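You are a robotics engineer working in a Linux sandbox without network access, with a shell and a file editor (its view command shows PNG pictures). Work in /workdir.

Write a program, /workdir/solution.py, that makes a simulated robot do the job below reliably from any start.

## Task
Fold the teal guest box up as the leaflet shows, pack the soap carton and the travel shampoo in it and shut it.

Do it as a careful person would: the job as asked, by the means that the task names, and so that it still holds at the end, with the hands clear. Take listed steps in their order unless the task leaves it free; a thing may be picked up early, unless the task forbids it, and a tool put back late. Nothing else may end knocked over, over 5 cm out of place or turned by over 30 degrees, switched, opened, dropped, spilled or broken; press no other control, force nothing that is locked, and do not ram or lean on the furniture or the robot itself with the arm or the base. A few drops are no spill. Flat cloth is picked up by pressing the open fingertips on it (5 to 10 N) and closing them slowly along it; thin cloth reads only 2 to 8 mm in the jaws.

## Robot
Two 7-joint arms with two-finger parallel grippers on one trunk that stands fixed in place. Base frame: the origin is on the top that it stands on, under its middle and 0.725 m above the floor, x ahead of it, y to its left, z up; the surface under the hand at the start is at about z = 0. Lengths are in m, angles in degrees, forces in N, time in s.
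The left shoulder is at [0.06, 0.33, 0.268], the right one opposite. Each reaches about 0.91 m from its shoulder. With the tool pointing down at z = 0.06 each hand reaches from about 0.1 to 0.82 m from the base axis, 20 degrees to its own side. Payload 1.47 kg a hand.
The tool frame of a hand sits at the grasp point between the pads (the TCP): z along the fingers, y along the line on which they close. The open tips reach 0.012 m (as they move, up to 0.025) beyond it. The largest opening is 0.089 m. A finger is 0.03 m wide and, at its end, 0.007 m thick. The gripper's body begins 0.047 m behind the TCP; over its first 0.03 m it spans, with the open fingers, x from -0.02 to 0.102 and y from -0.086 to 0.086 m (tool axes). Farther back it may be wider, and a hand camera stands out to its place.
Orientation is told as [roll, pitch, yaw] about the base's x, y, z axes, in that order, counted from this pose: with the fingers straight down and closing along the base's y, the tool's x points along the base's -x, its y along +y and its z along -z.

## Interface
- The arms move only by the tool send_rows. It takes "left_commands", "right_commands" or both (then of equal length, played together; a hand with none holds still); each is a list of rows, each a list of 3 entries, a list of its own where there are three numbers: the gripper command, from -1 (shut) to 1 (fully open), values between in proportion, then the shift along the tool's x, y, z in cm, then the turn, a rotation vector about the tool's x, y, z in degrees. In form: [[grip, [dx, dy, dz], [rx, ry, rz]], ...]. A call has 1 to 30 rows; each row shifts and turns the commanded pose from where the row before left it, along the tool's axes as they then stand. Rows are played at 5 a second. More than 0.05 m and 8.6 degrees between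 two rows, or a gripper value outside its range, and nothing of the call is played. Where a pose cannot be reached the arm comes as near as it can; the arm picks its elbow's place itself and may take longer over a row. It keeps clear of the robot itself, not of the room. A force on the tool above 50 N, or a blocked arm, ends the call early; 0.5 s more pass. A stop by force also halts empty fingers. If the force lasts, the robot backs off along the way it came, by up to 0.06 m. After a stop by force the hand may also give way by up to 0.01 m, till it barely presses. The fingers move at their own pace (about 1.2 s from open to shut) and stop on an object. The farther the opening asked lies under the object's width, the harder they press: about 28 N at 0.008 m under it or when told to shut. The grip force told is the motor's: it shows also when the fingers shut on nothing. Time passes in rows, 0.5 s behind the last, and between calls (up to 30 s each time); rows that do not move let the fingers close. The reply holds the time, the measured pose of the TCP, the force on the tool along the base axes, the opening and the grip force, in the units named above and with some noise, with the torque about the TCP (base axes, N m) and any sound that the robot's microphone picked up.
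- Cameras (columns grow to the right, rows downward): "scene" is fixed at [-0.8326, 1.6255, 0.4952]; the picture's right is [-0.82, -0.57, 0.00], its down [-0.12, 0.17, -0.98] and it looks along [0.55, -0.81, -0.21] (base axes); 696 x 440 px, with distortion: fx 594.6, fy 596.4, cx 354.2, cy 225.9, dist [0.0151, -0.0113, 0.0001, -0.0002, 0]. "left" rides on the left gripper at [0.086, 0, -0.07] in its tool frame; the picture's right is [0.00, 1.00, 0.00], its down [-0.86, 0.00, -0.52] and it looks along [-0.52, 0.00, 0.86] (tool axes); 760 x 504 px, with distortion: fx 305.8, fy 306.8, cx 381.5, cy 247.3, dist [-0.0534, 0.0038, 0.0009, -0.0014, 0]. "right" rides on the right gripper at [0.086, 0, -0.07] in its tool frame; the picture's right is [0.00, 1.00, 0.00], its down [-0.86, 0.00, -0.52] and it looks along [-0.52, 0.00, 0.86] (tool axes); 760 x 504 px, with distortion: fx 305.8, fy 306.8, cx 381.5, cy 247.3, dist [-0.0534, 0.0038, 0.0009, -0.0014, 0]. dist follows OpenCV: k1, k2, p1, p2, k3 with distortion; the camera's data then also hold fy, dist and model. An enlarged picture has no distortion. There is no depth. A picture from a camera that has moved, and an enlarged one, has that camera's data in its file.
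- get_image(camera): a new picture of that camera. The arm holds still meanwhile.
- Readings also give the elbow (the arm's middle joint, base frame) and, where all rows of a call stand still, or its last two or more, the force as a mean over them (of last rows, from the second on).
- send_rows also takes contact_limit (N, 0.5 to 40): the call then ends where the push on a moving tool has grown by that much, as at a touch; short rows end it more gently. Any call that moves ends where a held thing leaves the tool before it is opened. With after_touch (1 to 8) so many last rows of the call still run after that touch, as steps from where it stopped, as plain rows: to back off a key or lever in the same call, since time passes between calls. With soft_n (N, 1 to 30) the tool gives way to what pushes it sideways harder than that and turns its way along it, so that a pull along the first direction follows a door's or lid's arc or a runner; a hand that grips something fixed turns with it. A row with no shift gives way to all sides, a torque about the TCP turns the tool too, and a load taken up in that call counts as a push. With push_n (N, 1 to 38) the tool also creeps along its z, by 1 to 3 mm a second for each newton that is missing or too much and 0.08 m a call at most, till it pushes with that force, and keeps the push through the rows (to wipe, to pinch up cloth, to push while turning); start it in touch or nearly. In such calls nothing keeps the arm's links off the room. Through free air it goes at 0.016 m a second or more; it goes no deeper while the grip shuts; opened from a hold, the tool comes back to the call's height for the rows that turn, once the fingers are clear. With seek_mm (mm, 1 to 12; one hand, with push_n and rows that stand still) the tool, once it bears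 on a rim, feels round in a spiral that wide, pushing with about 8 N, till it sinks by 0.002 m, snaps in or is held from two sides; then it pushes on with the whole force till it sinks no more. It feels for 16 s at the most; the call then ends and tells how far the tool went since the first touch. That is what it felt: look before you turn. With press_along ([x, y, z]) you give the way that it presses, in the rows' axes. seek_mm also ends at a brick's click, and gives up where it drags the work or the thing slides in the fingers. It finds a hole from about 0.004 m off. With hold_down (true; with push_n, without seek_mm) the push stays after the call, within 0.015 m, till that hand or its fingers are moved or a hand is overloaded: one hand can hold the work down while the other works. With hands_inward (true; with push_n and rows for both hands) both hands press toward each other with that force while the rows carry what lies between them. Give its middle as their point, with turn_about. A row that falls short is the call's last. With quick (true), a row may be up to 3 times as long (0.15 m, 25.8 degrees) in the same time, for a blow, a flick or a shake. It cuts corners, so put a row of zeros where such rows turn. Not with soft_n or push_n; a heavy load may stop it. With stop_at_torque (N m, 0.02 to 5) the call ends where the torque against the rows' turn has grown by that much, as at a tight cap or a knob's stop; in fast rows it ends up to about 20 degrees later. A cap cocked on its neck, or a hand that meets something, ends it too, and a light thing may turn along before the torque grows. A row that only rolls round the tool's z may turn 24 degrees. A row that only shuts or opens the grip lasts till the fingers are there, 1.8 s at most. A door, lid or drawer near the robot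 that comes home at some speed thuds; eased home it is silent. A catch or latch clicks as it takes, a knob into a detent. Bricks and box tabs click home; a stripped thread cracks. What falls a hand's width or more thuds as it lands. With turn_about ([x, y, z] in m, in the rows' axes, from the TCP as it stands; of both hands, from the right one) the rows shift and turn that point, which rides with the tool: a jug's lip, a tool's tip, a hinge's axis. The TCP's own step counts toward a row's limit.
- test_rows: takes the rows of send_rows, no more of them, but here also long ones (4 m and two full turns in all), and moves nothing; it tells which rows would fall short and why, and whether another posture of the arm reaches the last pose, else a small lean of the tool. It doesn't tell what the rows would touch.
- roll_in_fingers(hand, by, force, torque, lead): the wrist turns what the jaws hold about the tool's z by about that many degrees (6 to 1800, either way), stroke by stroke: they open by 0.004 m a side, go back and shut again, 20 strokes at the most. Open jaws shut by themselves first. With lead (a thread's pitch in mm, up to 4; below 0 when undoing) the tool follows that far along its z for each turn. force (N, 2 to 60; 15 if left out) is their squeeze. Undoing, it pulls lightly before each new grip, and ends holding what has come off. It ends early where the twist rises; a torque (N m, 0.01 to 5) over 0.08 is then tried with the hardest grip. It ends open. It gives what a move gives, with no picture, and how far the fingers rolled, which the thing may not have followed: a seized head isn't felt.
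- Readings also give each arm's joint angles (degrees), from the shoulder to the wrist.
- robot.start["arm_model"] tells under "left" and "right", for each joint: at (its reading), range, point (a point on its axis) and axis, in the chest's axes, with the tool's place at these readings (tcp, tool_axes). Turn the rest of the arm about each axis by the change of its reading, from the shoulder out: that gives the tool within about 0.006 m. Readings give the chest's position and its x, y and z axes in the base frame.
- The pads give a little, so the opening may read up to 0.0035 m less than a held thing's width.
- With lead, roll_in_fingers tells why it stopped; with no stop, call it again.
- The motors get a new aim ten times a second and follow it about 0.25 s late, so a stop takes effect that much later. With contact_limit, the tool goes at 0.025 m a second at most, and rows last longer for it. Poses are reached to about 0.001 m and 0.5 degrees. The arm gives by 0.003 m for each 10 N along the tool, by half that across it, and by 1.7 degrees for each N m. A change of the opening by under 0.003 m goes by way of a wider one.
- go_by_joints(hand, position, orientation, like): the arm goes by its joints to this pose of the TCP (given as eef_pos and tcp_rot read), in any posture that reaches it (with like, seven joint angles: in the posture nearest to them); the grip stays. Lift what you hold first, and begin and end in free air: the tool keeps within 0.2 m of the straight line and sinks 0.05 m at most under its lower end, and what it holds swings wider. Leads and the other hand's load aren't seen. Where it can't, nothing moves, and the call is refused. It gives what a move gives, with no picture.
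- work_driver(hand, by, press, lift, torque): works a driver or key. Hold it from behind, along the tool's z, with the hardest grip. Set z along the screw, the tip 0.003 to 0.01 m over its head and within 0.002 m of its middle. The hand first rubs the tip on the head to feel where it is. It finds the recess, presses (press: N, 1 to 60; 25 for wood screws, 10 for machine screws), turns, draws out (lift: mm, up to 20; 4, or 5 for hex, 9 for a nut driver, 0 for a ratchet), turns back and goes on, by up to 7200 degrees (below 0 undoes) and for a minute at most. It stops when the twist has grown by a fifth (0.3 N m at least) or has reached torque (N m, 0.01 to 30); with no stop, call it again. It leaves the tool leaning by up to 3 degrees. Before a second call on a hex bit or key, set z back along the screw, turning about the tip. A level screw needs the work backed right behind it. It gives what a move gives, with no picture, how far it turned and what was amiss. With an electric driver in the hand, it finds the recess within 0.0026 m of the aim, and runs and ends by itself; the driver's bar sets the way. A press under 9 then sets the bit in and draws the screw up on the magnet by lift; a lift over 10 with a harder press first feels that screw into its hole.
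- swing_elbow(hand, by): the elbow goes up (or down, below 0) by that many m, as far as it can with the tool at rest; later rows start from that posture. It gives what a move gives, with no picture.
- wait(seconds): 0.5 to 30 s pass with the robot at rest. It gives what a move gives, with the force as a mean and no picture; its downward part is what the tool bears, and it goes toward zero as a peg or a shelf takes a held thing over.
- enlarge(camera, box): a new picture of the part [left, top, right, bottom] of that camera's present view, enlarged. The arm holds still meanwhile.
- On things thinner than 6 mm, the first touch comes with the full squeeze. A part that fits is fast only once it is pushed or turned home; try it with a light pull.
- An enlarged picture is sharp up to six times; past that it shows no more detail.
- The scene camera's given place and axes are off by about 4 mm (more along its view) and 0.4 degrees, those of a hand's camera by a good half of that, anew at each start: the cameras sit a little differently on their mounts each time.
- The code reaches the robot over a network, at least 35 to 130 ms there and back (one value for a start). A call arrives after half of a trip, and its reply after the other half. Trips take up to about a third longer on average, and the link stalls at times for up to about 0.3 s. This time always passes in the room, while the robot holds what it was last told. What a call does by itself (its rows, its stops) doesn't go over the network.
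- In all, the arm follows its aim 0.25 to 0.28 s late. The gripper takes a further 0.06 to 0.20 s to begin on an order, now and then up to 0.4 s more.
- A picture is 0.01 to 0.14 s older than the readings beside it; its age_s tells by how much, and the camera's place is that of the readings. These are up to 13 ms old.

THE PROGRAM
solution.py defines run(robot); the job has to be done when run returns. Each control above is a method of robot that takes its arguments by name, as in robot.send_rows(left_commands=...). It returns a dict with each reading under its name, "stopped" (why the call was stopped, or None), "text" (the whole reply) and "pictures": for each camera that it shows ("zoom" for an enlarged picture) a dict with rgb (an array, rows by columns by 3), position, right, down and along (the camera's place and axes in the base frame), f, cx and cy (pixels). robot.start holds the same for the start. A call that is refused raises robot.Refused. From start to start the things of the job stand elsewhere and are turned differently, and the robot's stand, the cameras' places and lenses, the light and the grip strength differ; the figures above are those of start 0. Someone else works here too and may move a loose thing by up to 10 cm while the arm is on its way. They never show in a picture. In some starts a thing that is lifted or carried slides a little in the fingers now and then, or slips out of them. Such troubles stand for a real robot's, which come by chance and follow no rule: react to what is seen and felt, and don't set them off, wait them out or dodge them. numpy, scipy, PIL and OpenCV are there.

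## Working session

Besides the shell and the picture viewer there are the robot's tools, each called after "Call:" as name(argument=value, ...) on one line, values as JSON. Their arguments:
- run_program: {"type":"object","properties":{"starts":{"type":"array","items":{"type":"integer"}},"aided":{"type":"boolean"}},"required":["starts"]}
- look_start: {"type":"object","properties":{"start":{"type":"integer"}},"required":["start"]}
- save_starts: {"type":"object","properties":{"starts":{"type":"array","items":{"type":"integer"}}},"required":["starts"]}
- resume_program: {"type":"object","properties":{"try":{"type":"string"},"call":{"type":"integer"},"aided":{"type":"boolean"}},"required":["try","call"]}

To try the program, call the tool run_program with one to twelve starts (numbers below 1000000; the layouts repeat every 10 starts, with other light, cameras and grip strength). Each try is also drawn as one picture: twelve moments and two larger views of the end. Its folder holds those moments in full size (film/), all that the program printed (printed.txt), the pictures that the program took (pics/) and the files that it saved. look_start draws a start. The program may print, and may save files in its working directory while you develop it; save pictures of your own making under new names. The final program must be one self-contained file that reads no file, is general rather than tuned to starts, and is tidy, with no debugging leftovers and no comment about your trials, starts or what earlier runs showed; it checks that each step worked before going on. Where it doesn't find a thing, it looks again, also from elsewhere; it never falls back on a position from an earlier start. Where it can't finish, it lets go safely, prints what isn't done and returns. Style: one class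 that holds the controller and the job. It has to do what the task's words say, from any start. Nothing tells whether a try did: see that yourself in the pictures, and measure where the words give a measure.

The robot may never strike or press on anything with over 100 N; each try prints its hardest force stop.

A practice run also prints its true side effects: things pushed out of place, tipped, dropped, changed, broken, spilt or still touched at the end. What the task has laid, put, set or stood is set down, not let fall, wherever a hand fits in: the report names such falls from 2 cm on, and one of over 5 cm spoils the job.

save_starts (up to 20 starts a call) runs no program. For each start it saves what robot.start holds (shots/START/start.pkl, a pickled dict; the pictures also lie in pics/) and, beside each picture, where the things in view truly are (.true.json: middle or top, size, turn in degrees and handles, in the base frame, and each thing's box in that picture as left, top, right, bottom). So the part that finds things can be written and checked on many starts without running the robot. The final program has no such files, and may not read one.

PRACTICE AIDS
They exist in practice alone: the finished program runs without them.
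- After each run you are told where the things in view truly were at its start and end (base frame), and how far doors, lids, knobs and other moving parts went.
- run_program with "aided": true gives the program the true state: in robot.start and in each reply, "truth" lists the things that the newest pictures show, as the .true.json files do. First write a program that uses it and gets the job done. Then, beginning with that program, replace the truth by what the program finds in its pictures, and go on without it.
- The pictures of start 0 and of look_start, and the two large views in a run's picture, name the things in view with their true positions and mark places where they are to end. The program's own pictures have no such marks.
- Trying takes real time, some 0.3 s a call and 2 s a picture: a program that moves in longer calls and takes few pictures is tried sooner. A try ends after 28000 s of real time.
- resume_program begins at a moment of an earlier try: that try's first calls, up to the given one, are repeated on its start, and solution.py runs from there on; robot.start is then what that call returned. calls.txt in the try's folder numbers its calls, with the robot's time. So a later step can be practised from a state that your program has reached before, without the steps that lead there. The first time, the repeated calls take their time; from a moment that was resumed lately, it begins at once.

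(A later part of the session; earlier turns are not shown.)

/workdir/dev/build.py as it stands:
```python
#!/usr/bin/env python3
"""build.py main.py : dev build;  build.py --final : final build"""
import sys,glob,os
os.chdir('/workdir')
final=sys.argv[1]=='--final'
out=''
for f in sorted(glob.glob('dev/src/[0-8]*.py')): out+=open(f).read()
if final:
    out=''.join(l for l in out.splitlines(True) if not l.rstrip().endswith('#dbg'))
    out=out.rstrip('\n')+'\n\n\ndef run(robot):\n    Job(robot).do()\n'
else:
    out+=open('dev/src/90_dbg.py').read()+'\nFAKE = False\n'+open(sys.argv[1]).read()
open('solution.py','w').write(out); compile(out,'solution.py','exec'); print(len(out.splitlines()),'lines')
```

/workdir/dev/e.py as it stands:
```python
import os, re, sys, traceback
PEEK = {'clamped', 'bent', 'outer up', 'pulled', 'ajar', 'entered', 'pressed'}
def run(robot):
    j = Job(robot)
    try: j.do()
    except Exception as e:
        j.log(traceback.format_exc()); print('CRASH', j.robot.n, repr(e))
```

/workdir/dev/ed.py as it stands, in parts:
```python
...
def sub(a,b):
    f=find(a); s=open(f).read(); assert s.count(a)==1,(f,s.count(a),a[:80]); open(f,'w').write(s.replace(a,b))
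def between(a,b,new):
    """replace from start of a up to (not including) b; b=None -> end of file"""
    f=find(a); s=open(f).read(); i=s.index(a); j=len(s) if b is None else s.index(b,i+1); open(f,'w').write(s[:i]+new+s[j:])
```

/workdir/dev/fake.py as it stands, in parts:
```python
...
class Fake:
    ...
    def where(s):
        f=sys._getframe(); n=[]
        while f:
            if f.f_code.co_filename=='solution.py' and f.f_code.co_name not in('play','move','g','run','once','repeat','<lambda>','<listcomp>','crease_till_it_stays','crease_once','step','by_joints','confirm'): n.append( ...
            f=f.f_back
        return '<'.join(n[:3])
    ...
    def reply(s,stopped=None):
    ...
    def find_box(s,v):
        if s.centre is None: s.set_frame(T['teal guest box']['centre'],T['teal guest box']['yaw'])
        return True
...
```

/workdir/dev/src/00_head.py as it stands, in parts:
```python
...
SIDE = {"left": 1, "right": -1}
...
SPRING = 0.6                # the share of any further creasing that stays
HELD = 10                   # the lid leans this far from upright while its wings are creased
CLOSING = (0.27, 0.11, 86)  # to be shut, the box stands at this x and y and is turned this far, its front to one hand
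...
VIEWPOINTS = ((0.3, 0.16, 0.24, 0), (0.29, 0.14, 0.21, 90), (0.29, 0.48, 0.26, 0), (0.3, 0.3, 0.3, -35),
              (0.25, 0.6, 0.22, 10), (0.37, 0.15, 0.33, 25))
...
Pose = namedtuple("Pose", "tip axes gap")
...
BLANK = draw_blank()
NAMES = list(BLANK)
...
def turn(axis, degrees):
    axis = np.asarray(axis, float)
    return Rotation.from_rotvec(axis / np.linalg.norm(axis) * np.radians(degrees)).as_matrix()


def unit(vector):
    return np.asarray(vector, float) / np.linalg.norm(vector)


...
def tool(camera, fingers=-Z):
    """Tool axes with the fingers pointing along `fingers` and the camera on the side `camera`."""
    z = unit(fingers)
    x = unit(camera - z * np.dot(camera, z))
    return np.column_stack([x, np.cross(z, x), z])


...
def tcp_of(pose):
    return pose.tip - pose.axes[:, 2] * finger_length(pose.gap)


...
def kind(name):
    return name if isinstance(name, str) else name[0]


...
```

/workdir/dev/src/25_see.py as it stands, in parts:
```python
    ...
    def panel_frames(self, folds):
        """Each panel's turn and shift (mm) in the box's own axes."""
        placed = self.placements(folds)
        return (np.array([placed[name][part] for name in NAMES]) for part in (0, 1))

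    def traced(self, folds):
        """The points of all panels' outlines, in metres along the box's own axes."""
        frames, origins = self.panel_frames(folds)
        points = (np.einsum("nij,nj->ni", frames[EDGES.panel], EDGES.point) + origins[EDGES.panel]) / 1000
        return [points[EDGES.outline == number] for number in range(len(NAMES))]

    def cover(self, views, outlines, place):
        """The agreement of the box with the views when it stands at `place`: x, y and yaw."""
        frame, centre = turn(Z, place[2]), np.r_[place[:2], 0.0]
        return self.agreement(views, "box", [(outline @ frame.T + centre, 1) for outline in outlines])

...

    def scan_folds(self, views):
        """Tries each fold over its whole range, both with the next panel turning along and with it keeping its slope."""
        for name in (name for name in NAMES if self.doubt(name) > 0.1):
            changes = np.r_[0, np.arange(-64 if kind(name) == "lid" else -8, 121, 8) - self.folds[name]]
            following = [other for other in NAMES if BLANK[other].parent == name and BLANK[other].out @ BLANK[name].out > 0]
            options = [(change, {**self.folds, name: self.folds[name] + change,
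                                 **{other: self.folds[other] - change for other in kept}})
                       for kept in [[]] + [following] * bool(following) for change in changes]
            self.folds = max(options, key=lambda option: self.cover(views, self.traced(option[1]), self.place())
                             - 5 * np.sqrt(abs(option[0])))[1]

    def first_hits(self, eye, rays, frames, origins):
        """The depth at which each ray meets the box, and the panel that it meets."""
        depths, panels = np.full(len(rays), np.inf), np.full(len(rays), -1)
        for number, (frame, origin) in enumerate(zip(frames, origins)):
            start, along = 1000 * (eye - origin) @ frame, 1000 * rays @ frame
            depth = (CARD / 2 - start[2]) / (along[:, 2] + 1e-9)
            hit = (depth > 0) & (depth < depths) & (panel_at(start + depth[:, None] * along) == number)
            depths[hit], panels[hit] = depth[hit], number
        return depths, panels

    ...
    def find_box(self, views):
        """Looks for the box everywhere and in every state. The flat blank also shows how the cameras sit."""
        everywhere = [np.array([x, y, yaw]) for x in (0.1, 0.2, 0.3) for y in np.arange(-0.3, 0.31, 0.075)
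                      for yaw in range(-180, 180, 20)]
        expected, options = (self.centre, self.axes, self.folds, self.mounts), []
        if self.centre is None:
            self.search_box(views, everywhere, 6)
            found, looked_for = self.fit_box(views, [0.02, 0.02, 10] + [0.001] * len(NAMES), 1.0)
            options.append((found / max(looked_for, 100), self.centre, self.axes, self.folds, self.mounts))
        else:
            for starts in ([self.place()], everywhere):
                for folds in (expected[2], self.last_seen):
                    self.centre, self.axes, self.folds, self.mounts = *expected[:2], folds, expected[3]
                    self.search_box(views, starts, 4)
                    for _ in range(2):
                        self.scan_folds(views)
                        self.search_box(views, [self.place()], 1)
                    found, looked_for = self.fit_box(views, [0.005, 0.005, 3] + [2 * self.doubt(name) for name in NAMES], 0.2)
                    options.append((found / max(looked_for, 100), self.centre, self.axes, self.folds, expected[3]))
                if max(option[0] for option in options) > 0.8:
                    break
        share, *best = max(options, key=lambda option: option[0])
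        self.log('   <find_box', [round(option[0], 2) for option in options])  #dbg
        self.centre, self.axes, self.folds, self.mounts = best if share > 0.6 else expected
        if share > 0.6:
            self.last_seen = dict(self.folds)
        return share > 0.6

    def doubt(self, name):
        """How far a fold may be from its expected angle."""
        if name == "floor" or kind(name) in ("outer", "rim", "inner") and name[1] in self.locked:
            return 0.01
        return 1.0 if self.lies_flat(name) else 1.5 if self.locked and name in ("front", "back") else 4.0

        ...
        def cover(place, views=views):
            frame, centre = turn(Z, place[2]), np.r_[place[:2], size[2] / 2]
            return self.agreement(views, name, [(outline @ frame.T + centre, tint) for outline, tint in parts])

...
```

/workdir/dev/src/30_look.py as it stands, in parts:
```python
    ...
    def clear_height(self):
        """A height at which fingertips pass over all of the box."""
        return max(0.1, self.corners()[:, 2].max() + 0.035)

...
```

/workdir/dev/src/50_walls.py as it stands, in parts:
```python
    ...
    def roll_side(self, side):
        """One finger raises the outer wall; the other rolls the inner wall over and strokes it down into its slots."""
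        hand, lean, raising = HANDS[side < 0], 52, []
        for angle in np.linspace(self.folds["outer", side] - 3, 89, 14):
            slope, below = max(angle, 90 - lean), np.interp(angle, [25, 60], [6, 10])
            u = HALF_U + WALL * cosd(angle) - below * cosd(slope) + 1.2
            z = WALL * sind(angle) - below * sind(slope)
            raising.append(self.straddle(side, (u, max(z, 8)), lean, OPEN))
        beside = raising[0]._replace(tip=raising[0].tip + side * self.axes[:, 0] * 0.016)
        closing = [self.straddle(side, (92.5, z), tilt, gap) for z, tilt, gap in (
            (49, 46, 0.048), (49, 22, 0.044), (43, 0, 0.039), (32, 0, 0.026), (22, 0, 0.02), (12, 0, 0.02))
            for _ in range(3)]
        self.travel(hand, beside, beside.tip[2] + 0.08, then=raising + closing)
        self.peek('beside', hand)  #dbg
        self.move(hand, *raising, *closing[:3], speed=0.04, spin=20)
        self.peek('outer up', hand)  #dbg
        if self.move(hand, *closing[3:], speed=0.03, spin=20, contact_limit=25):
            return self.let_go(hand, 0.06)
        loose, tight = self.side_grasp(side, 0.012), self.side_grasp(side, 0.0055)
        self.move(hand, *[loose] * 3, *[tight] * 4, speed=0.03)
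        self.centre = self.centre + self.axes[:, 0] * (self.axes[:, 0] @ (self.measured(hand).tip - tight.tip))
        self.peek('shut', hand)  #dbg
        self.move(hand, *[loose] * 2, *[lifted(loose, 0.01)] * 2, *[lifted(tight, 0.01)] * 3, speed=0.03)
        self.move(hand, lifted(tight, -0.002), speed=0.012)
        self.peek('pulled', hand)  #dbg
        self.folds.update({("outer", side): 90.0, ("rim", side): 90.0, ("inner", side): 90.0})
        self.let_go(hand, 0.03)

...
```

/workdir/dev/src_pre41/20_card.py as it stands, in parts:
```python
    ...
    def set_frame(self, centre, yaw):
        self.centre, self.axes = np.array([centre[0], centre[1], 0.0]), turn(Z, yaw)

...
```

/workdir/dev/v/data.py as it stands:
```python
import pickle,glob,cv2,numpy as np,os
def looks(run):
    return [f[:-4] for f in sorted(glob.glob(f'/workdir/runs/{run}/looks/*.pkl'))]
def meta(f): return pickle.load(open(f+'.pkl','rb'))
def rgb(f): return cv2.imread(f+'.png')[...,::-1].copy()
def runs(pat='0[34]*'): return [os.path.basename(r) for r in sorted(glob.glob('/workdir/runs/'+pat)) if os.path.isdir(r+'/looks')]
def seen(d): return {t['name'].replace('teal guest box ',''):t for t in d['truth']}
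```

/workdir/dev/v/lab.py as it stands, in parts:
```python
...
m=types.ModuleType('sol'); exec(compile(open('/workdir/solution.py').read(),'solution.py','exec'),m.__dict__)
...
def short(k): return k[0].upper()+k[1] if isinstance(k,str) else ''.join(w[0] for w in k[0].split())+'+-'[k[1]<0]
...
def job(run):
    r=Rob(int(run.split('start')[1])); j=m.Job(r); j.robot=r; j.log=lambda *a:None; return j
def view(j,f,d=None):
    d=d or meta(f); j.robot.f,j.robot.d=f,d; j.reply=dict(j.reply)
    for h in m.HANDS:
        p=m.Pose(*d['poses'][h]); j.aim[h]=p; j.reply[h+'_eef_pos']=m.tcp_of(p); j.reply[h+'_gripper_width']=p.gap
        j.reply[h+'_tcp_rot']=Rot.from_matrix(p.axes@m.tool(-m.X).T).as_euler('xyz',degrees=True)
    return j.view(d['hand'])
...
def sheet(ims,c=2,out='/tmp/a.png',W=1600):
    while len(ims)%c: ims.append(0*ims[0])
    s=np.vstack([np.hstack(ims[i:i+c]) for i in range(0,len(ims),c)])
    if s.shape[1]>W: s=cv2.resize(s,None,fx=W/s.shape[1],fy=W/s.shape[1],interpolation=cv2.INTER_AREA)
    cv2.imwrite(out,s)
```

```bash
cd /workdir/dev; cat > v/syn.py <<'EOF'
import sys; sys.path[:0]=['/workdir/dev/v']
from lab import *
from multiprocessing import Pool
F0=[f for f in looks('040_start7') if meta(f)['tag']=='survey'][0]; D=meta(F0)
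class Syn:
    Refused=Exception
    def __init__(s,j): s.j=j
    def get_image(s,camera):
        j=s.j; p=j.aim[camera]; c=dict(D['cam']); c['dist']=[0]*5
        c['position']=m.tcp_of(p)+p.axes@[0.086,0,-0.07]; c['right']=p.axes@[0,1,0]; c['down']=p.axes@m.unit([-.857,0,-.515]); c['along']=p.axes@m.unit([-.515,0,.857])
        place,folds=s.true; fr,org=j.panel_frames(folds); A=m.turn(m.Z,place[2]); fr=A@fr; org=np.r_[place[:2],0]+org@A.T/1000
        K=np.array([[c['f'],0,c['cx']],[0,c['fy'],c['cy']],[0,0,1]]); yy,xx=np.mgrid[:504,:760]
        rays=np.c_[xx.ravel(),yy.ravel(),np.ones(xx.size)]@np.linalg.inv(K).T@np.array([c['right'],c['down'],c['along']])
        d,pn=j.first_hits(c['position'],rays,fr,org); shade=np.r_[0.55+0.45*abs(fr[:,2,2]),1][pn]
        im=np.where(pn[:,None]<0,[190,185,175],np.array([50,140,140])*shade[:,None]).reshape(504,760,3)
        c['rgb']=np.uint8(cv2.GaussianBlur(im,(0,0),0.7)+np.random.randn(504,760,3)*2); s.last=c['rgb']
        return {'pictures':{camera:c}}
def S(**k):
    f=dict.fromkeys(m.BLANK,0.0)
    for n,v in k.items():
        key={'fe':'front ear','be':'back ear','o':'outer','r':'rim','i':'inner','w':'wing'}
        if n in f: f[n]=v
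        else:
            for s in {'p':[1],'m':[-1],'b':[1,-1]}[n[-1]]: f[key[n[:-1]],s]=v
    return f
pre=dict(front=80,feb=86,beb=85,ob=25,rb=48,ib=17); box=dict(front=86,back=86,feb=90,beb=90,ob=90,rb=90,ib=90,lid=-40)
P=[0.29,0.025,90]
CASES={ # expected, last seen, true, true place, locked
'moved flat':(S(),S(),S(),[0.22,0.1,80],[]),
'front not up':(S(front=81,feb=-20),S(),S(front=3),[0.29,0.03,93],[]),
'moved creased':(S(**pre),S(**pre),S(**pre),[0.25,-0.06,100],[]),
'rim failed':(S(**pre),S(**dict(pre,om=0,rm=0,im=39)),S(**dict(pre,om=30,rm=0,im=60)),[0.295,0.02,88],[]),
'roll jam':(S(**dict(pre,back=89,lid=-40,op=90,rp=90,ip=90)),S(**dict(pre,back=45,lid=-50)),S(**dict(pre,back=43,lid=-44,op=51,rp=-4,ip=78)),[0.285,0.02,91],[]),
'roll jam 2':(S(**box),S(**dict(box,om=25,rm=48,im=17)),S(**dict(box,om=51,rm=-4,im=78)),[0.285,0.02,91],[1]),
'back dropped':(S(**dict(pre,back=89,lid=-40)),S(**pre),S(**dict(pre,back=30,lid=-30)),[0.28,0.02,94],[]),
'box moved':(S(**box),S(**box),S(**box),[0.24,0.1,110],[1,-1]),
'lid dropped':(S(**dict(box,lid=14)),S(**box),S(**dict(box,lid=-25,wm=90)),[0.29,0.03,95],[1,-1]),
'lid not shut':(S(**dict(box,lid=96,tuck=84,wb=90)),S(**dict(box,lid=62,tuck=54,wb=90)),S(**dict(box,lid=45,tuck=5,wb=88)),[0.27,0.12,172],[1,-1]),
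'turn failed':(S(**dict(box,lid=-7,tuck=54,wb=90)),S(**dict(box,lid=14,wb=90)),S(**dict(box,lid=-7,tuck=54,wb=90)),[0.29,0.04,100],[1,-1]),
}
def one(name):
    e,l,t,p,lk=CASES[name]; j=job('040_start7'); r=Syn(j); j.robot=r; r.true=(np.array(p,float),t); V=[]; ims=[]
    q=[0.27,0.11,176] if name in('lid not shut','turn failed') else P
    j.set_frame(q,q[2]); j.folds,j.last_seen,j.locked=e,l,lk; j.reply=dict(j.reply)
    for x,y,z,o in m.VIEWPOINTS[:2]:
        for h in m.HANDS:
            pp=j.aim[h]=m.Pose(np.array([x,m.SIDE[h]*y,max(z,j.clear_height())]),m.tool(m.turn(m.Z,m.SIDE[h]*o)@m.X),m.OPEN)
            j.reply[h+'_eef_pos']=m.tcp_of(pp); j.reply[h+'_gripper_width']=pp.gap; j.reply[h+'_tcp_rot']=Rot.from_matrix(pp.axes@m.tool(-m.X).T).as_euler('xyz',degrees=True)
        for h in m.HANDS: V.append(j.view(h)); ims.append(r.last[...,::-1].copy())
    if name=='roll jam': sheet(ims)
    lg=[]; j.log=lambda *a:lg.append(a[1]); t0=time.process_time(); ok=j.find_box(V)
    return f"{name:14s} {ok} {[float(x) for x in lg[0]]} {time.process_time()-t0:.1f}s {((j.place()-p)*[1000,1000,1]).round(1)} "+' '.join(f'{short(k)}{j.folds[k]-t[k]:+.0f}({t[k]:.0f})' for k in t if abs(j.folds[k]-t[k])>5)
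if __name__=='__main__':
    for o in Pool(2).imap(one,sys.argv[1:] or CASES): print(o)
EOF
timeout 560 python3 v/syn.py 2>&1 | cut -c1-220
```

```text
moved flat     True [0.98, 0.98] 3.4s [ 0.2 -0.1 -0. ] 
front not up   True [0.98, 0.98] 3.4s [ 0.1 -0.  -0. ] 
moved creased  True [0.94, 0.94] 3.5s [0.1 0.2 0. ] r++13(48) i+-15(17)
rim failed     True [0.96, 0.96] 3.4s [ 0.2 -0.1 -0. ] r-+22(0) i--23(60)
roll jam       True [0.95, 0.94] 3.4s [ 0.2  0.2 -0. ] fe+-41(86)
roll jam 2     True [0.92, 0.89] 2.8s [ 0.4 -0.1 -0. ] fe--27(90) be--50(90)
back dropped   True [0.96, 0.96] 3.5s [0.2 0.2 0. ] r++13(48) i+-15(17)
box moved      True [0.87, 0.87] 2.3s [-0.6  0.4  0.1] fe--9(90) be--8(90)
lid dropped    True [0.66, 0.92] 2.2s [-0.1  0.3  0. ] fe--6(90) be--6(90)
lid not shut   True [0.85, 0.85] 2.2s [ 0.2  1.  -0. ] fe--8(90)
turn failed    True [0.21, 0.29, 0.88, 0.81] 5.7s [0.3 0.3 0.1] fe--6(90) be--5(90)
```

```bash
cd /workdir/dev; python3 - <<'EOF'
from ed import *
between('    def scan_folds(self, views):','    def first_hits(','''    def scan_folds(self, views, likely):
        """Tries each fold over its whole range, both with the next panel turning along and with it keeping its slope."""
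        for name in (name for name in NAMES if self.doubt(name) > 0.1):
            angles = np.r_[self.folds[name], likely[name], np.arange(-64 if name == "lid" else -8, 121, 8)]
            following = [other for other in NAMES if BLANK[other].parent == name and BLANK[other].out @ BLANK[name].out > 0]
            options = [{**self.folds, name: angle, **{other: self.folds[other] + self.folds[name] - angle for other in kept}}
                       for kept in [[]] + [following] * bool(following) for angle in angles]
            self.folds = max(options, key=lambda folds: self.cover(views, self.traced(folds), self.place())
                             - 5 * np.sqrt(abs(folds[name] - likely[name])))

''')
sub("self.scan_folds(views)\n","self.scan_folds(views, folds)\n")
sub('''if name == "floor" or kind(name) in ("outer", "rim", "inner") and name[1] in self.locked:''','''if name == "floor" or kind(name) in SIDE_WALL and name[1] in self.locked:''')
sub('''        self.folds.update({("outer", side): 90.0, ("rim", side): 90.0, ("inner", side): 90.0})
''','''        self.folds.update({(part, side): 90.0 for part in SIDE_WALL})
''')
sub('''HELD = 10 ''','''SIDE_WALL = ("outer", "rim", "inner", "front ear", "back ear")      # what a finished side wall is made of
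HELD = 10 ''')
EOF
cat ed.py; cd ..; python3 dev/build.py dev/e.py; cd dev; timeout 560 python3 v/syn.py 2>&1 | cut -c1-220
```

```text
import glob
def find(a):
    fs=[f for f in sorted(glob.glob('/workdir/dev/src/*.py')) if a in open(f).read()]
    assert len(fs)==1,(fs,a[:80]); return fs[0]
def sub(a,b):
    f=find(a); s=open(f).read(); assert s.count(a)==1,(f,s.count(a),a[:80]); open(f,'w').write(s.replace(a,b))
def between(a,b,new):
    """replace from start of a up to (not including) b; b=None -> end of file"""
    f=find(a); s=open(f).read(); i=s.index(a); j=len(s) if b is None else s.index(b,i+1); open(f,'w').write(s[:i]+new+s[j:])
1919 lines
moved flat     True [0.98, 0.98] 3.5s [ 0.2 -0.1 -0. ] 
front not up   True [0.98, 0.98] 3.7s [ 0.1 -0.  -0. ] 
moved creased  True [0.94, 0.94] 3.4s [0.1 0.2 0. ] r++13(48) i+-16(17)
rim failed     True [0.96, 0.96] 3.4s [ 0.2 -0.  -0. ] 
roll jam       True [0.96, 0.94] 3.4s [0.2 0.2 0. ] 
roll jam 2     True [0.91, 0.89] 2.5s [ 0.3 -0.  -0. ] i--6(78)
back dropped   True [0.96, 0.96] 3.4s [ 0.2  0.1 -0. ] i+-5(17)
box moved      True [0.87, 0.87] 1.7s [-0.6  0.5  0.1] 
lid dropped    True [0.65, 0.91] 1.7s [0.1 0.3 0.1] 
lid not shut   True [0.84, 0.85] 1.6s [0.5 0.8 0.1] 
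turn failed    True [0.21, 0.33, 0.87, 0.78] 4.2s [0.5 0.5 0.1] 
```

Call:
run_program(starts=[100,101,102,103,104,105,106,107,108,109,117,127], aided=true)

```text
start 100: the program ran to its end; ended at 771 s after 457 calls; force stops 0; side effects: none; picture: runs/041_start100/film.png
truly, at the start (base frame, m): teal guest box middle [0.079, 0.174, 0.001], turned -95.0 degrees; soap carton middle [0.087, 0.579, 0.012], turned -83.0 degrees; teal guest box inside top [0.083, 0.173, 0.002], turned -95.0 degrees; travel shampoo middle [0.196, -0.111, 0.011], turned 179.0 degrees; teal guest box tuck flap middle [0.335, 0.153, 0.001], turned to -0.0 degrees (shut 90.0, open 0.0); leaflet middle [0.484, 0.3, 0.133], turned -74.0 degrees; teal guest box right lid wing middle [0.246, 0.056, 0.001], turned to 0.0 degrees (shut 90.0, open 0.0); teal guest box lid middle [0.252, 0.16, 0.001], turned to -0.0 degrees (shut 90.0, open 0.0); teal guest box left lid wing middle [0.262, 0.264, 0.001], turned to 0.0 degrees (shut 90.0, open 0.0); teal guest box right back ear middle [0.155, 0.053, 0.001], turned to 0.0 degrees (shut 90.0, open 0.0); teal guest box back wall middle [0.166, 0.167, 0.001], turned to -0.0 degrees (shut 90.0, open 0.0); teal guest box left back ear middle [0.173, 0.281, 0.001], turned to 0.0 degrees (shut 90.0, open 0.0)
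truly, at the end (base frame, m): teal guest box middle [0.27, 0.116, 0.001], turned 177.0 degrees; teal guest box lid middle [0.27, 0.111, 0.057], turned to 95.4 degrees (shut 90.0, open 0.0); teal guest box front wall middle [0.274, 0.176, 0.03], turned to 86.7 degrees (shut 90.0, open 0.0); teal guest box tuck flap middle [0.273, 0.17, 0.03], turned to 83.6 degrees (shut 90.0, open 0.0); teal guest box back wall middle [0.267, 0.056, 0.03], turned to 86.2 degrees (shut 90.0, open 0.0); teal guest box right wall top middle [0.182, 0.121, 0.059], turned to 87.2 degrees (shut 90.0, open 0.0); teal guest box left wall top middle [0.359, 0.111, 0.059], turned to 87.0 degrees (shut 90.0, open 0.0); teal guest box left lid wing middle [0.352, 0.108, 0.036], turned to 91.0 degrees (shut 90.0, open 0.0); teal guest box right back ear middle [0.18, 0.086, 0.03], turned to 89.5 degrees (shut 90.0, open 0.0); teal guest box right front ear middle [0.184, 0.155, 0.03], turned to 89.5 degrees (shut 90.0, open 0.0); teal guest box right inner wall middle [0.185, 0.121, 0.031], turned to 92.0 degrees (shut 90.0, open 0.0); teal guest box left back ear middle [0.357, 0.076, 0.03], turned to 89.5 degrees (shut 90.0, open 0.0); teal guest box left inner wall middle [0.356, 0.111, 0.031], turned to 92.3 degrees (shut 90.0, open 0.0); teal guest box right outer wall middle [0.179, 0.121, 0.03], turned to 89.5 degrees (shut 90.0, open 0.0); teal guest box left outer wall middle [0.361, 0.111, 0.03], turned to 89.5 degrees (shut 90.0, open 0.0); leaflet middle [0.489, 0.3, 0.133], turned -75.0 degrees
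truly, parts that move: teal guest box tuck flap turns from 90 (shut) to 0 (open) degrees: -0 at the start, -2.1 to 103.8 on the way, 83.6 at the end; teal guest box right lid wing turns from 90 (shut) to 0 (open) degrees: 0 at the start, 0 to 172 on the way, 90.7 at the end; teal guest box lid turns from 90 (shut) to 0 (open) degrees: -0 at the start, -49 to 95.4 on the way, 95.4 at the end; teal guest box left lid wing turns from 90 (shut) to 0 (open) degrees: 0 at the start, 0 to 172 on the way, 91 at the end; teal guest box right back ear turns from 90 (shut) to 0 (open) degrees: 0 at the start, 0 to 160.3 on the way, 89.5 at the end; teal guest box back wall turns from 90 (shut) to 0 (open) degrees: -0 at the start, -0.2 to 88.8 on the way, 86.2 at the end; teal guest box left back ear turns from 90 (shut) to 0 (open) degrees: 0 at the start, 0 to 163.7 on the way, 89.5 at the end; teal guest box right inner wall turns from 90 (shut) to 0 (open) degrees: 0 at the start, 0 to 117 on the way, 92 at the end
[317 533s] press_rim<lock_side<lock_walls l p=[0.2 3.2, 16.2] w=61.0 j=[ 17 -15  27 159  13  35 124]  heard: click, click
[329 561s] roll_side<lock_side<lock_walls r p=[ 0. =6.4 O=[-1  0 14] j=[-23   6  70 152 -14  26  59]  heard: click, click
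The box is folded, packed and shut.

start 101: the program ran to its end; ended at 22 s after 14 calls; force stops 0; side effects: none; picture: runs/041_start101/film.png
truly, at the start (base frame, m): teal guest box middle [0.199, 0.208, 0.001], turned 73.0 degrees; soap carton middle [0.16, -0.071, 0.012], turned 161.0 degrees; teal guest box inside top [0.195, 0.209, 0.002], turned 73.0 degrees; travel shampoo middle [0.101, 0.669, 0.011], turned 112.0 degrees; teal guest box left front ear middle [0.246, 0.074, 0.001], turned to -0.0 degrees (shut 90.0, open 0.0); teal guest box front wall middle [0.282, 0.182, 0.001], turned to 0.0 degrees (shut 90.0, open 0.0); teal guest box right front ear middle [0.315, 0.292, 0.001], turned to -0.0 degrees (shut 90.0, open 0.0); teal guest box left outer wall middle [0.163, 0.094, 0.001], turned to -0.0 degrees (shut 90.0, open 0.0); teal guest box left wall top middle [0.153, 0.064, 0.001], turned to 0.0 degrees (shut 90.0, open 0.0); teal guest box left inner wall middle [0.144, 0.034, 0.001], turned to 0.0 degrees (shut 90.0, open 0.0); teal guest box right outer wall middle [0.234, 0.323, 0.001], turned to -0.0 degrees (shut 90.0, open 0.0); teal guest box right wall top middle [0.244, 0.353, 0.001], turned to 0.0 degrees (shut 90.0, open 0.0)
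truly, at the end (base frame, m): teal guest box middle [0.199, 0.208, 0.001], turned 73.0 degrees; soap carton middle [0.16, -0.071, 0.012], turned 161.0 degrees; teal guest box inside top [0.195, 0.209, 0.002], turned 73.0 degrees; travel shampoo middle [0.101, 0.669, 0.011], turned 112.0 degrees; teal guest box right inner wall middle [0.253, 0.382, 0.001], turned to 0.0 degrees (shut 90.0, open 0.0); teal guest box right wall top middle [0.244, 0.353, 0.001], turned to 0.0 degrees (shut 90.0, open 0.0); teal guest box left front ear middle [0.246, 0.074, 0.001], turned to -0.0 degrees (shut 90.0, open 0.0); teal guest box left inner wall middle [0.144, 0.034, 0.001], turned to 0.0 degrees (shut 90.0, open 0.0); teal guest box right outer wall middle [0.234, 0.323, 0.001], turned to -0.0 degrees (shut 90.0, open 0.0); teal guest box left wall top middle [0.153, 0.064, 0.001], turned to 0.0 degrees (shut 90.0, open 0.0); teal guest box right front ear middle [0.315, 0.292, 0.001], turned to -0.0 degrees (shut 90.0, open 0.0); teal guest box right back ear middle [0.151, 0.343, 0.001], turned to 0.0 degrees (shut 90.0, open 0.0); teal guest box left outer wall middle [0.163, 0.094, 0.001], turned to -0.0 degrees (shut 90.0, open 0.0); teal guest box right lid wing middle [0.062, 0.36, 0.001], turned to 0.0 degrees (shut 90.0, open 0.0); teal guest box front wall middle [0.282, 0.182, 0.001], turned to 0.0 degrees (shut 90.0, open 0.0); teal guest box left back ear middle [0.082, 0.125, 0.001], turned to 0.0 degrees (shut 90.0, open 0.0)
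truly, parts that move: teal guest box left front ear turns from 90 (shut) to 0 (open) degrees: -0 at the start, -0 to -0 on the way, -0 at the end; teal guest box front wall turns from 90 (shut) to 0 (open) degrees: 0 at the start, 0 to 0 on the way, 0 at the end; teal guest box right front ear turns from 90 (shut) to 0 (open) degrees: -0 at the start, -0 to -0 on the way, -0 at the end; teal guest box left outer wall turns from 90 (shut) to 0 (open) degrees: -0 at the start, -0 to -0 on the way, -0 at the end; teal guest box left wall top turns from 90 (shut) to 0 (open) degrees: 0 at the start, 0 to 0 on the way, 0 at the end; teal guest box left inner wall turns from 90 (shut) to 0 (open) degrees: 0 at the start, 0 to 0 on the way, 0 at the end; teal guest box right outer wall turns from 90 (shut) to 0 (open) degrees: -0 at the start, -0 to -0 on the way, -0 at the end; teal guest box right wall top turns from 90 (shut) to 0 (open) degrees: 0 at the start, 0 to 0 on the way, 0 at the end
CRASH 14 KeyError('right lid wing')

start 102: the program ran to its end; ended at 700 s after 431 calls; force stops 1, the hardest at 50 N; side effects: none; picture: runs/041_start102/film.png
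truly, at the start (base frame, m): teal guest box middle [0.145, 0.098, 0.001], turned 108.0 degrees; soap carton middle [0.165, -0.169, 0.012], turned -92.0 degrees; teal guest box inside top [0.141, 0.097, 0.002], turned 108.0 degrees; travel shampoo middle [0.163, 0.458, 0.011], turned -7.0 degrees; teal guest box left front ear middle [0.262, 0.016, 0.001], turned to -0.0 degrees (shut 90.0, open 0.0); teal guest box front wall middle [0.227, 0.125, 0.001], turned to 0.0 degrees (shut 90.0, open 0.0); teal guest box left outer wall middle [0.182, -0.016, 0.001], turned to -0.0 degrees (shut 90.0, open 0.0); teal guest box left wall top middle [0.191, -0.046, 0.001], turned to -0.0 degrees (shut 90.0, open 0.0); teal guest box left inner wall middle [0.201, -0.075, 0.001], turned to 0.0 degrees (shut 90.0, open 0.0); teal guest box right front ear middle [0.191, 0.233, 0.001], turned to -0.0 degrees (shut 90.0, open 0.0); teal guest box left back ear middle [0.098, -0.037, 0.001], turned to 0.0 degrees (shut 90.0, open 0.0)
truly, at the end (base frame, m): teal guest box middle [0.271, 0.116, 0.001], turned 175.0 degrees; teal guest box lid middle [0.271, 0.113, 0.057], turned to 93.8 degrees (shut 90.0, open 0.0); teal guest box front wall middle [0.276, 0.176, 0.03], turned to 87.9 degrees (shut 90.0, open 0.0); teal guest box tuck flap middle [0.276, 0.172, 0.029], turned to 85.4 degrees (shut 90.0, open 0.0); teal guest box back wall middle [0.266, 0.057, 0.03], turned to 88.2 degrees (shut 90.0, open 0.0); teal guest box left wall top middle [0.36, 0.109, 0.059], turned to 88.3 degrees (shut 90.0, open 0.0); teal guest box right wall top middle [0.183, 0.124, 0.059], turned to 88.5 degrees (shut 90.0, open 0.0); teal guest box left lid wing middle [0.353, 0.108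, 0.035], turned to 89.9 degrees (shut 90.0, open 0.0); teal guest box left back ear middle [0.357, 0.076, 0.029], turned to 89.5 degrees (shut 90.0, open 0.0); teal guest box left inner wall middle [0.357, 0.109, 0.031], turned to 91.0 degrees (shut 90.0, open 0.0); teal guest box right inner wall middle [0.185, 0.123, 0.031], turned to 90.8 degrees (shut 90.0, open 0.0); teal guest box left outer wall middle [0.362, 0.109, 0.03], turned to 89.5 degrees (shut 90.0, open 0.0); teal guest box right outer wall middle [0.18, 0.124, 0.03], turned to 89.5 degrees (shut 90.0, open 0.0)
truly, parts that move: teal guest box left front ear turns from 90 (shut) to 0 (open) degrees: -0 at the start, -55.6 to 170.9 on the way, 89.5 at the end; teal guest box front wall turns from 90 (shut) to 0 (open) degrees: 0 at the start, 0 to 158.4 on the way, 87.9 at the end; teal guest box left outer wall turns from 90 (shut) to 0 (open) degrees: -0 at the start, -0.1 to 92 on the way, 89.5 at the end; teal guest box left wall top turns from 90 (shut) to 0 (open) degrees: -0 at the start, -3.7 to 100.8 on the way, 88.3 at the end; teal guest box left inner wall turns from 90 (shut) to 0 (open) degrees: 0 at the start, -0.8 to 100.8 on the way, 91 at the end; teal guest box right front ear turns from 90 (shut) to 0 (open) degrees: -0 at the start, -55.6 to 171.5 on the way, 89.5 at the end; teal guest box left back ear turns from 90 (shut) to 0 (open) degrees: 0 at the start, 0 to 161.7 on the way, 89.5 at the end; teal guest box left lid wing turns from 90 (shut) to 0 (open) degrees: 0 at the start, 0 to 172 on the way, 89.9 at the end
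[217 350s] fold_flap<crease_once<step r p=[ 0.297  04] row 4 (left hand): the force on the tool passed its limit at 50 N 
[272 459s] press_rim<lock_side<lock_walls l p=[0.2 1.2, 15.1] w=62.2 j=[  9 -18  36 160  18  36 121]  heard: click, click
[287 489s] roll_side<lock_side<lock_walls r p=[ 0. ] row 5 (right hand): the held thing left the tool heard: click, click
The box is folded, packed and shut.

start 103: the program ran to its end; ended at 663 s after 421 calls; force stops 5, the hardest at 50 N; side effects: none; picture: runs/041_start103/film.png
truly, at the start (base frame, m): teal guest box middle [0.128, -0.163, 0.001], turned -92.0 degrees; soap carton middle [0.096, 0.171, 0.012], turned 100.0 degrees; teal guest box inside top [0.132, -0.163, 0.002], turned -92.0 degrees; travel shampoo middle [0.166, -0.51, 0.011], turned -158.0 degrees; leaflet middle [0.517, -0.159, 0.133], turned -93.0 degrees; teal guest box left lid wing middle [0.307, -0.066, 0.001], turned to 0.0 degrees (shut 90.0, open 0.0); teal guest box tuck flap middle [0.385, -0.173, 0.001], turned to -0.0 degrees (shut 90.0, open 0.0); teal guest box lid middle [0.301, -0.17, 0.001], turned to -0.0 degrees (shut 90.0, open 0.0); teal guest box left back ear middle [0.218, -0.052, 0.001], turned to 0.0 degrees (shut 90.0, open 0.0); teal guest box back wall middle [0.215, -0.167, 0.001], turned to -0.0 degrees (shut 90.0, open 0.0)
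truly, at the end (base frame, m): teal guest box middle [0.295, -0.029, 0.001], turned 91.0 degrees; soap carton middle [0.277, -0.405, 0.012], turned 90.0 degrees; teal guest box inside top [0.291, -0.029, 0.002], turned 91.0 degrees; travel shampoo middle [0.166, -0.51, 0.011], turned -158.0 degrees; teal guest box left lid wing middle [0.198, -0.136, 0.104], turned to 0.2 degrees (shut 90.0, open 0.0); teal guest box left wall top middle [0.297, -0.117, 0.059], turned to 87.4 degrees (shut 90.0, open 0.0); teal guest box right inner wall middle [0.291, 0.12, 0.058], turned to 14.0 degrees (shut 90.0, open 0.0); teal guest box right lid wing middle [0.193, 0.073, 0.104], turned to 0.5 degrees (shut 90.0, open 0.0); teal guest box lid middle [0.197, -0.031, 0.102], turned to -38.8 degrees (shut 90.0, open 0.0); teal guest box tuck flap middle [0.142, -0.033, 0.165], turned to -1.3 degrees (shut 90.0, open 0.0); teal guest box left outer wall middle [0.297, -0.12, 0.03], turned to 89.5 degrees (shut 90.0, open 0.0); teal guest box left inner wall middle [0.297, -0.115, 0.031], turned to 91.9 degrees (shut 90.0, open 0.0); teal guest box left back ear middle [0.264, -0.118, 0.029], turned to 89.5 degrees (shut 90.0, open 0.0); teal guest box right wall top middle [0.291, 0.115, 0.028], turned to 43.9 degrees (shut 90.0, open 0.0); teal guest box left front ear middle [0.333, -0.116, 0.031], turned to 89.5 degrees (shut 90.0, open 0.0); teal guest box right front ear middle [0.328, 0.062, 0.031], turned to 87.3 degrees (shut 90.0, open 0.0)
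truly, parts that move: teal guest box left lid wing turns from 90 (shut) to 0 (open) degrees: 0 at the start, 0 to 0.4 on the way, 0.2 at the end; teal guest box tuck flap turns from 90 (shut) to 0 (open) degrees: -0 at the start, -1.4 to -0 on the way, -1.3 at the end; teal guest box lid turns from 90 (shut) to 0 (open) degrees: -0 at the start, -49.3 to 0.3 on the way, -38.8 at the end; teal guest box left back ear turns from 90 (shut) to 0 (open) degrees: 0 at the start, 0 to 161.6 on the way, 89.5 at the end; teal guest box back wall turns from 90 (shut) to 0 (open) degrees: -0 at the start, -0.3 to 89 on the way, 87.7 at the end; teal guest box left inner wall turns from 90 (shut) to 0 (open) degrees: 0 at the start, 0 to 119.5 on the way, 91.9 at the end; teal guest box left wall top turns from 90 (shut) to 0 (open) degrees: 0 at the start, -3.6 to 94.1 on the way, 87.4 at the end; teal guest box left outer wall turns from 90 (shut) to 0 (open) degrees: -0 at the start, -0 to 91.2 on the way, 89.5 at the end
[21 28s] travel<pick<move_away r p=[0.113 0.131 0. 24: the arm would meet the other arm; short by 0.01 m and 5.0 degrees)
Looking again: the right arm did not get where it was sent.
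Looking again: the tabs of a side wall did not click home.
   <325> MISHAP the tabs of a side wall did not cl    <325> MISHAP the tabs of a side wall did not click home
[326 532s] set_gap<hands_off<repeat l p=[0.258 0.0 34.8 O=[-5  0 15] j=[ -5  12  47 140  11  52  36]  heard: click, click
[347 566s] travel<crease_rim<mend r p=[ 0.294 -0.1 ] row 14 (right hand): the force on the tool passed its limit at 50 N 
Looking again: the right arm did not get where it was sent.
[368 599s] travel<crease_rim<mend r p=[ 0.297 -0.1 ] row 14 (right hand): the force on the tool passed its limit at 50 N 
Looking again: the right arm did not get where it was sent.
[369 600s] rise<hands_off<repeat l p=[0.293 0.031  4] row 5 (right hand): the force on the tool passed its limit at 50 N 
Looking again: the left arm finds no way.
[399 634s] travel<crease_rim<mend r p=[ 0.296 -0.1 4] row 14 (left hand): the force on the tool passed its limit at 50 N 
[402 638s] travel<crease_rim<mend r p=[ 0.299 -0.1 33] row 3 (left hand): the force on the tool passed its limit at 50 N 
Looking again: the fingers missed the card.
Stopped: the side walls do not lock. Not done: set up and lock the walls; pack the soap and the shampoo; crease the lid's flaps; shut the lid.

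start 104: the program ran to its end; ended at 744 s after 466 calls; force stops 0; side effects: none; picture: runs/041_start104/film.png
truly, at the start (base frame, m): teal guest box middle [0.18, 0.03, 0.001], turned 27.0 degrees; soap carton middle [0.208, 0.438, 0.012], turned -126.0 degrees; teal guest box inside top [0.178, 0.033, 0.002], turned 27.0 degrees; travel shampoo middle [0.084, -0.207, 0.011], turned 169.0 degrees; teal guest box right front ear middle [0.32, 0.004, 0.001], turned to -0.0 degrees (shut 90.0, open 0.0); teal guest box right inner wall middle [0.342, 0.111, 0.001], turned to 0.0 degrees (shut 90.0, open 0.0); teal guest box right wall top middle [0.315, 0.098, 0.001], turned to 0.0 degrees (shut 90.0, open 0.0); leaflet middle [0.454, 0.299, 0.133], turned -80.0 degrees; teal guest box right outer wall middle [0.287, 0.084, 0.001], turned to -0.0 degrees (shut 90.0, open 0.0); teal guest box front wall middle [0.219, -0.048, 0.001], turned to 0.0 degrees (shut 90.0, open 0.0); teal guest box right back ear middle [0.243, 0.158, 0.001], turned to 0.0 degrees (shut 90.0, open 0.0)
truly, at the end (base frame, m): teal guest box middle [0.27, 0.117, 0.001], turned 176.0 degrees; teal guest box lid middle [0.27, 0.114, 0.057], turned to 93.9 degrees (shut 90.0, open 0.0); teal guest box front wall middle [0.274, 0.177, 0.03], turned to 87.4 degrees (shut 90.0, open 0.0); teal guest box tuck flap middle [0.274, 0.173, 0.029], turned to 85.4 degrees (shut 90.0, open 0.0); teal guest box left wall top middle [0.359, 0.112, 0.059], turned to 87.3 degrees (shut 90.0, open 0.0); teal guest box back wall middle [0.266, 0.058, 0.03], turned to 88.2 degrees (shut 90.0, open 0.0); teal guest box right wall top middle [0.181, 0.123, 0.059], turned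 to 87.4 degrees (shut 90.0, open 0.0); teal guest box left lid wing middle [0.352, 0.11, 0.035], turned to 90.8 degrees (shut 90.0, open 0.0); teal guest box right lid wing middle [0.188, 0.121, 0.035], turned to 89.9 degrees (shut 90.0, open 0.0); teal guest box left inner wall middle [0.356, 0.112, 0.031], turned to 92.0 degrees (shut 90.0, open 0.0); teal guest box left back ear middle [0.356, 0.078, 0.029], turned to 89.5 degrees (shut 90.0, open 0.0); teal guest box right inner wall middle [0.184, 0.123, 0.031], turned to 91.9 degrees (shut 90.0, open 0.0); teal guest box left outer wall middle [0.361, 0.111, 0.03], turned to 89.5 degrees (shut 90.0, open 0.0); teal guest box right front ear middle [0.184, 0.157, 0.03], turned to 89.5 degrees (shut 90.0, open 0.0); teal guest box right outer wall middle [0.179, 0.123, 0.03], turned to 89.5 degrees (shut 90.0, open 0.0); leaflet middle [0.454, 0.299, 0.133], turned -80.0 degrees
truly, parts that move: teal guest box right front ear turns from 90 (shut) to 0 (open) degrees: -0 at the start, -8 to 168.8 on the way, 89.5 at the end; teal guest box right inner wall turns from 90 (shut) to 0 (open) degrees: 0 at the start, 0 to 116.5 on the way, 91.9 at the end; teal guest box right wall top turns from 90 (shut) to 0 (open) degrees: 0 at the start, -3.5 to 96.9 on the way, 87.4 at the end; teal guest box right outer wall turns from 90 (shut) to 0 (open) degrees: -0 at the start, -0 to 90.9 on the way, 89.5 at the end; teal guest box front wall turns from 90 (shut) to 0 (open) degrees: 0 at the start, -0.1 to 152.5 on the way, 87.4 at the end; teal guest box right back ear turns from 90 (shut) to 0 (open) degrees: 0 at the start, 0 to 160.7 on the way, 89.5 at the end; teal guest box left front ear turns from 90 (shut) to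 0 (open) degrees: -0 at the start, -19.5 to 171.5 on the way, 89.5 at the end; teal guest box left outer wall turns from 90 (shut) to 0 (open) degrees: -0 at the start, -0.1 to 91 on the way, 89.5 at the end
[53 46s] rise<travel<travel r p=[ 0.138 -0.217  0. the arm would meet the robot's body; short by 0.014 m and 0.0 degrees)
[302 476s] press_rim<lock_side<lock_walls l p=[0.2 1.0, 12.9] w=61.0 j=[ 23 -14  22 158   9  35 125]  heard: click, click
[315 504s] roll_side<lock_side<lock_walls r p=[ 0. =6.3 O=[-1  0  3] j=[-15   2  63 154  -6  25  54]  heard: click, click
Looking again: a finger came down on the soap.
The box is folded, packed and shut.

start 105: the program ran to its end; ended at 826 s after 520 calls; force stops 0; side effects: none; picture: runs/041_start105/film.png
truly, at the start (base frame, m): teal guest box middle [0.153, -0.119, 0.001], turned -97.0 degrees; soap carton middle [0.199, -0.556, 0.012], turned -81.0 degrees; teal guest box inside top [0.157, -0.12, 0.002], turned -97.0 degrees; travel shampoo middle [0.109, 0.173, 0.011], turned 95.0 degrees; teal guest box tuck flap middle [0.408, -0.153, 0.001], turned to -0.0 degrees (shut 90.0, open 0.0); teal guest box left lid wing middle [0.341, -0.039, 0.001], turned to 0.0 degrees (shut 90.0, open 0.0); teal guest box lid middle [0.325, -0.142, 0.001], turned to -0.0 degrees (shut 90.0, open 0.0); teal guest box left back ear middle [0.253, -0.017, 0.001], turned to 0.0 degrees (shut 90.0, open 0.0); teal guest box back wall middle [0.24, -0.131, 0.001], turned to -0.0 degrees (shut 90.0, open 0.0); teal guest box right lid wing middle [0.314, -0.246, 0.001], turned to 0.0 degrees (shut 90.0, open 0.0); teal guest box left outer wall middle [0.168, 0.0, 0.001], turned to -0.0 degrees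 (shut 90.0, open 0.0); teal guest box left wall top middle [0.172, 0.031, 0.001], turned to 0.0 degrees (shut 90.0, open 0.0); teal guest box right back ear middle [0.223, -0.244, 0.001], turned to 0.0 degrees (shut 90.0, open 0.0); teal guest box left inner wall middle [0.176, 0.061, 0.001], turned to 0.0 degrees (shut 90.0, open 0.0); teal guest box right outer wall middle [0.137, -0.238, 0.001], turned to -0.0 degrees (shut 90.0, open 0.0); teal guest box left front ear middle [0.082, 0.005, 0.001], turned to -0.0 degrees (shut 90.0, open 0.0)
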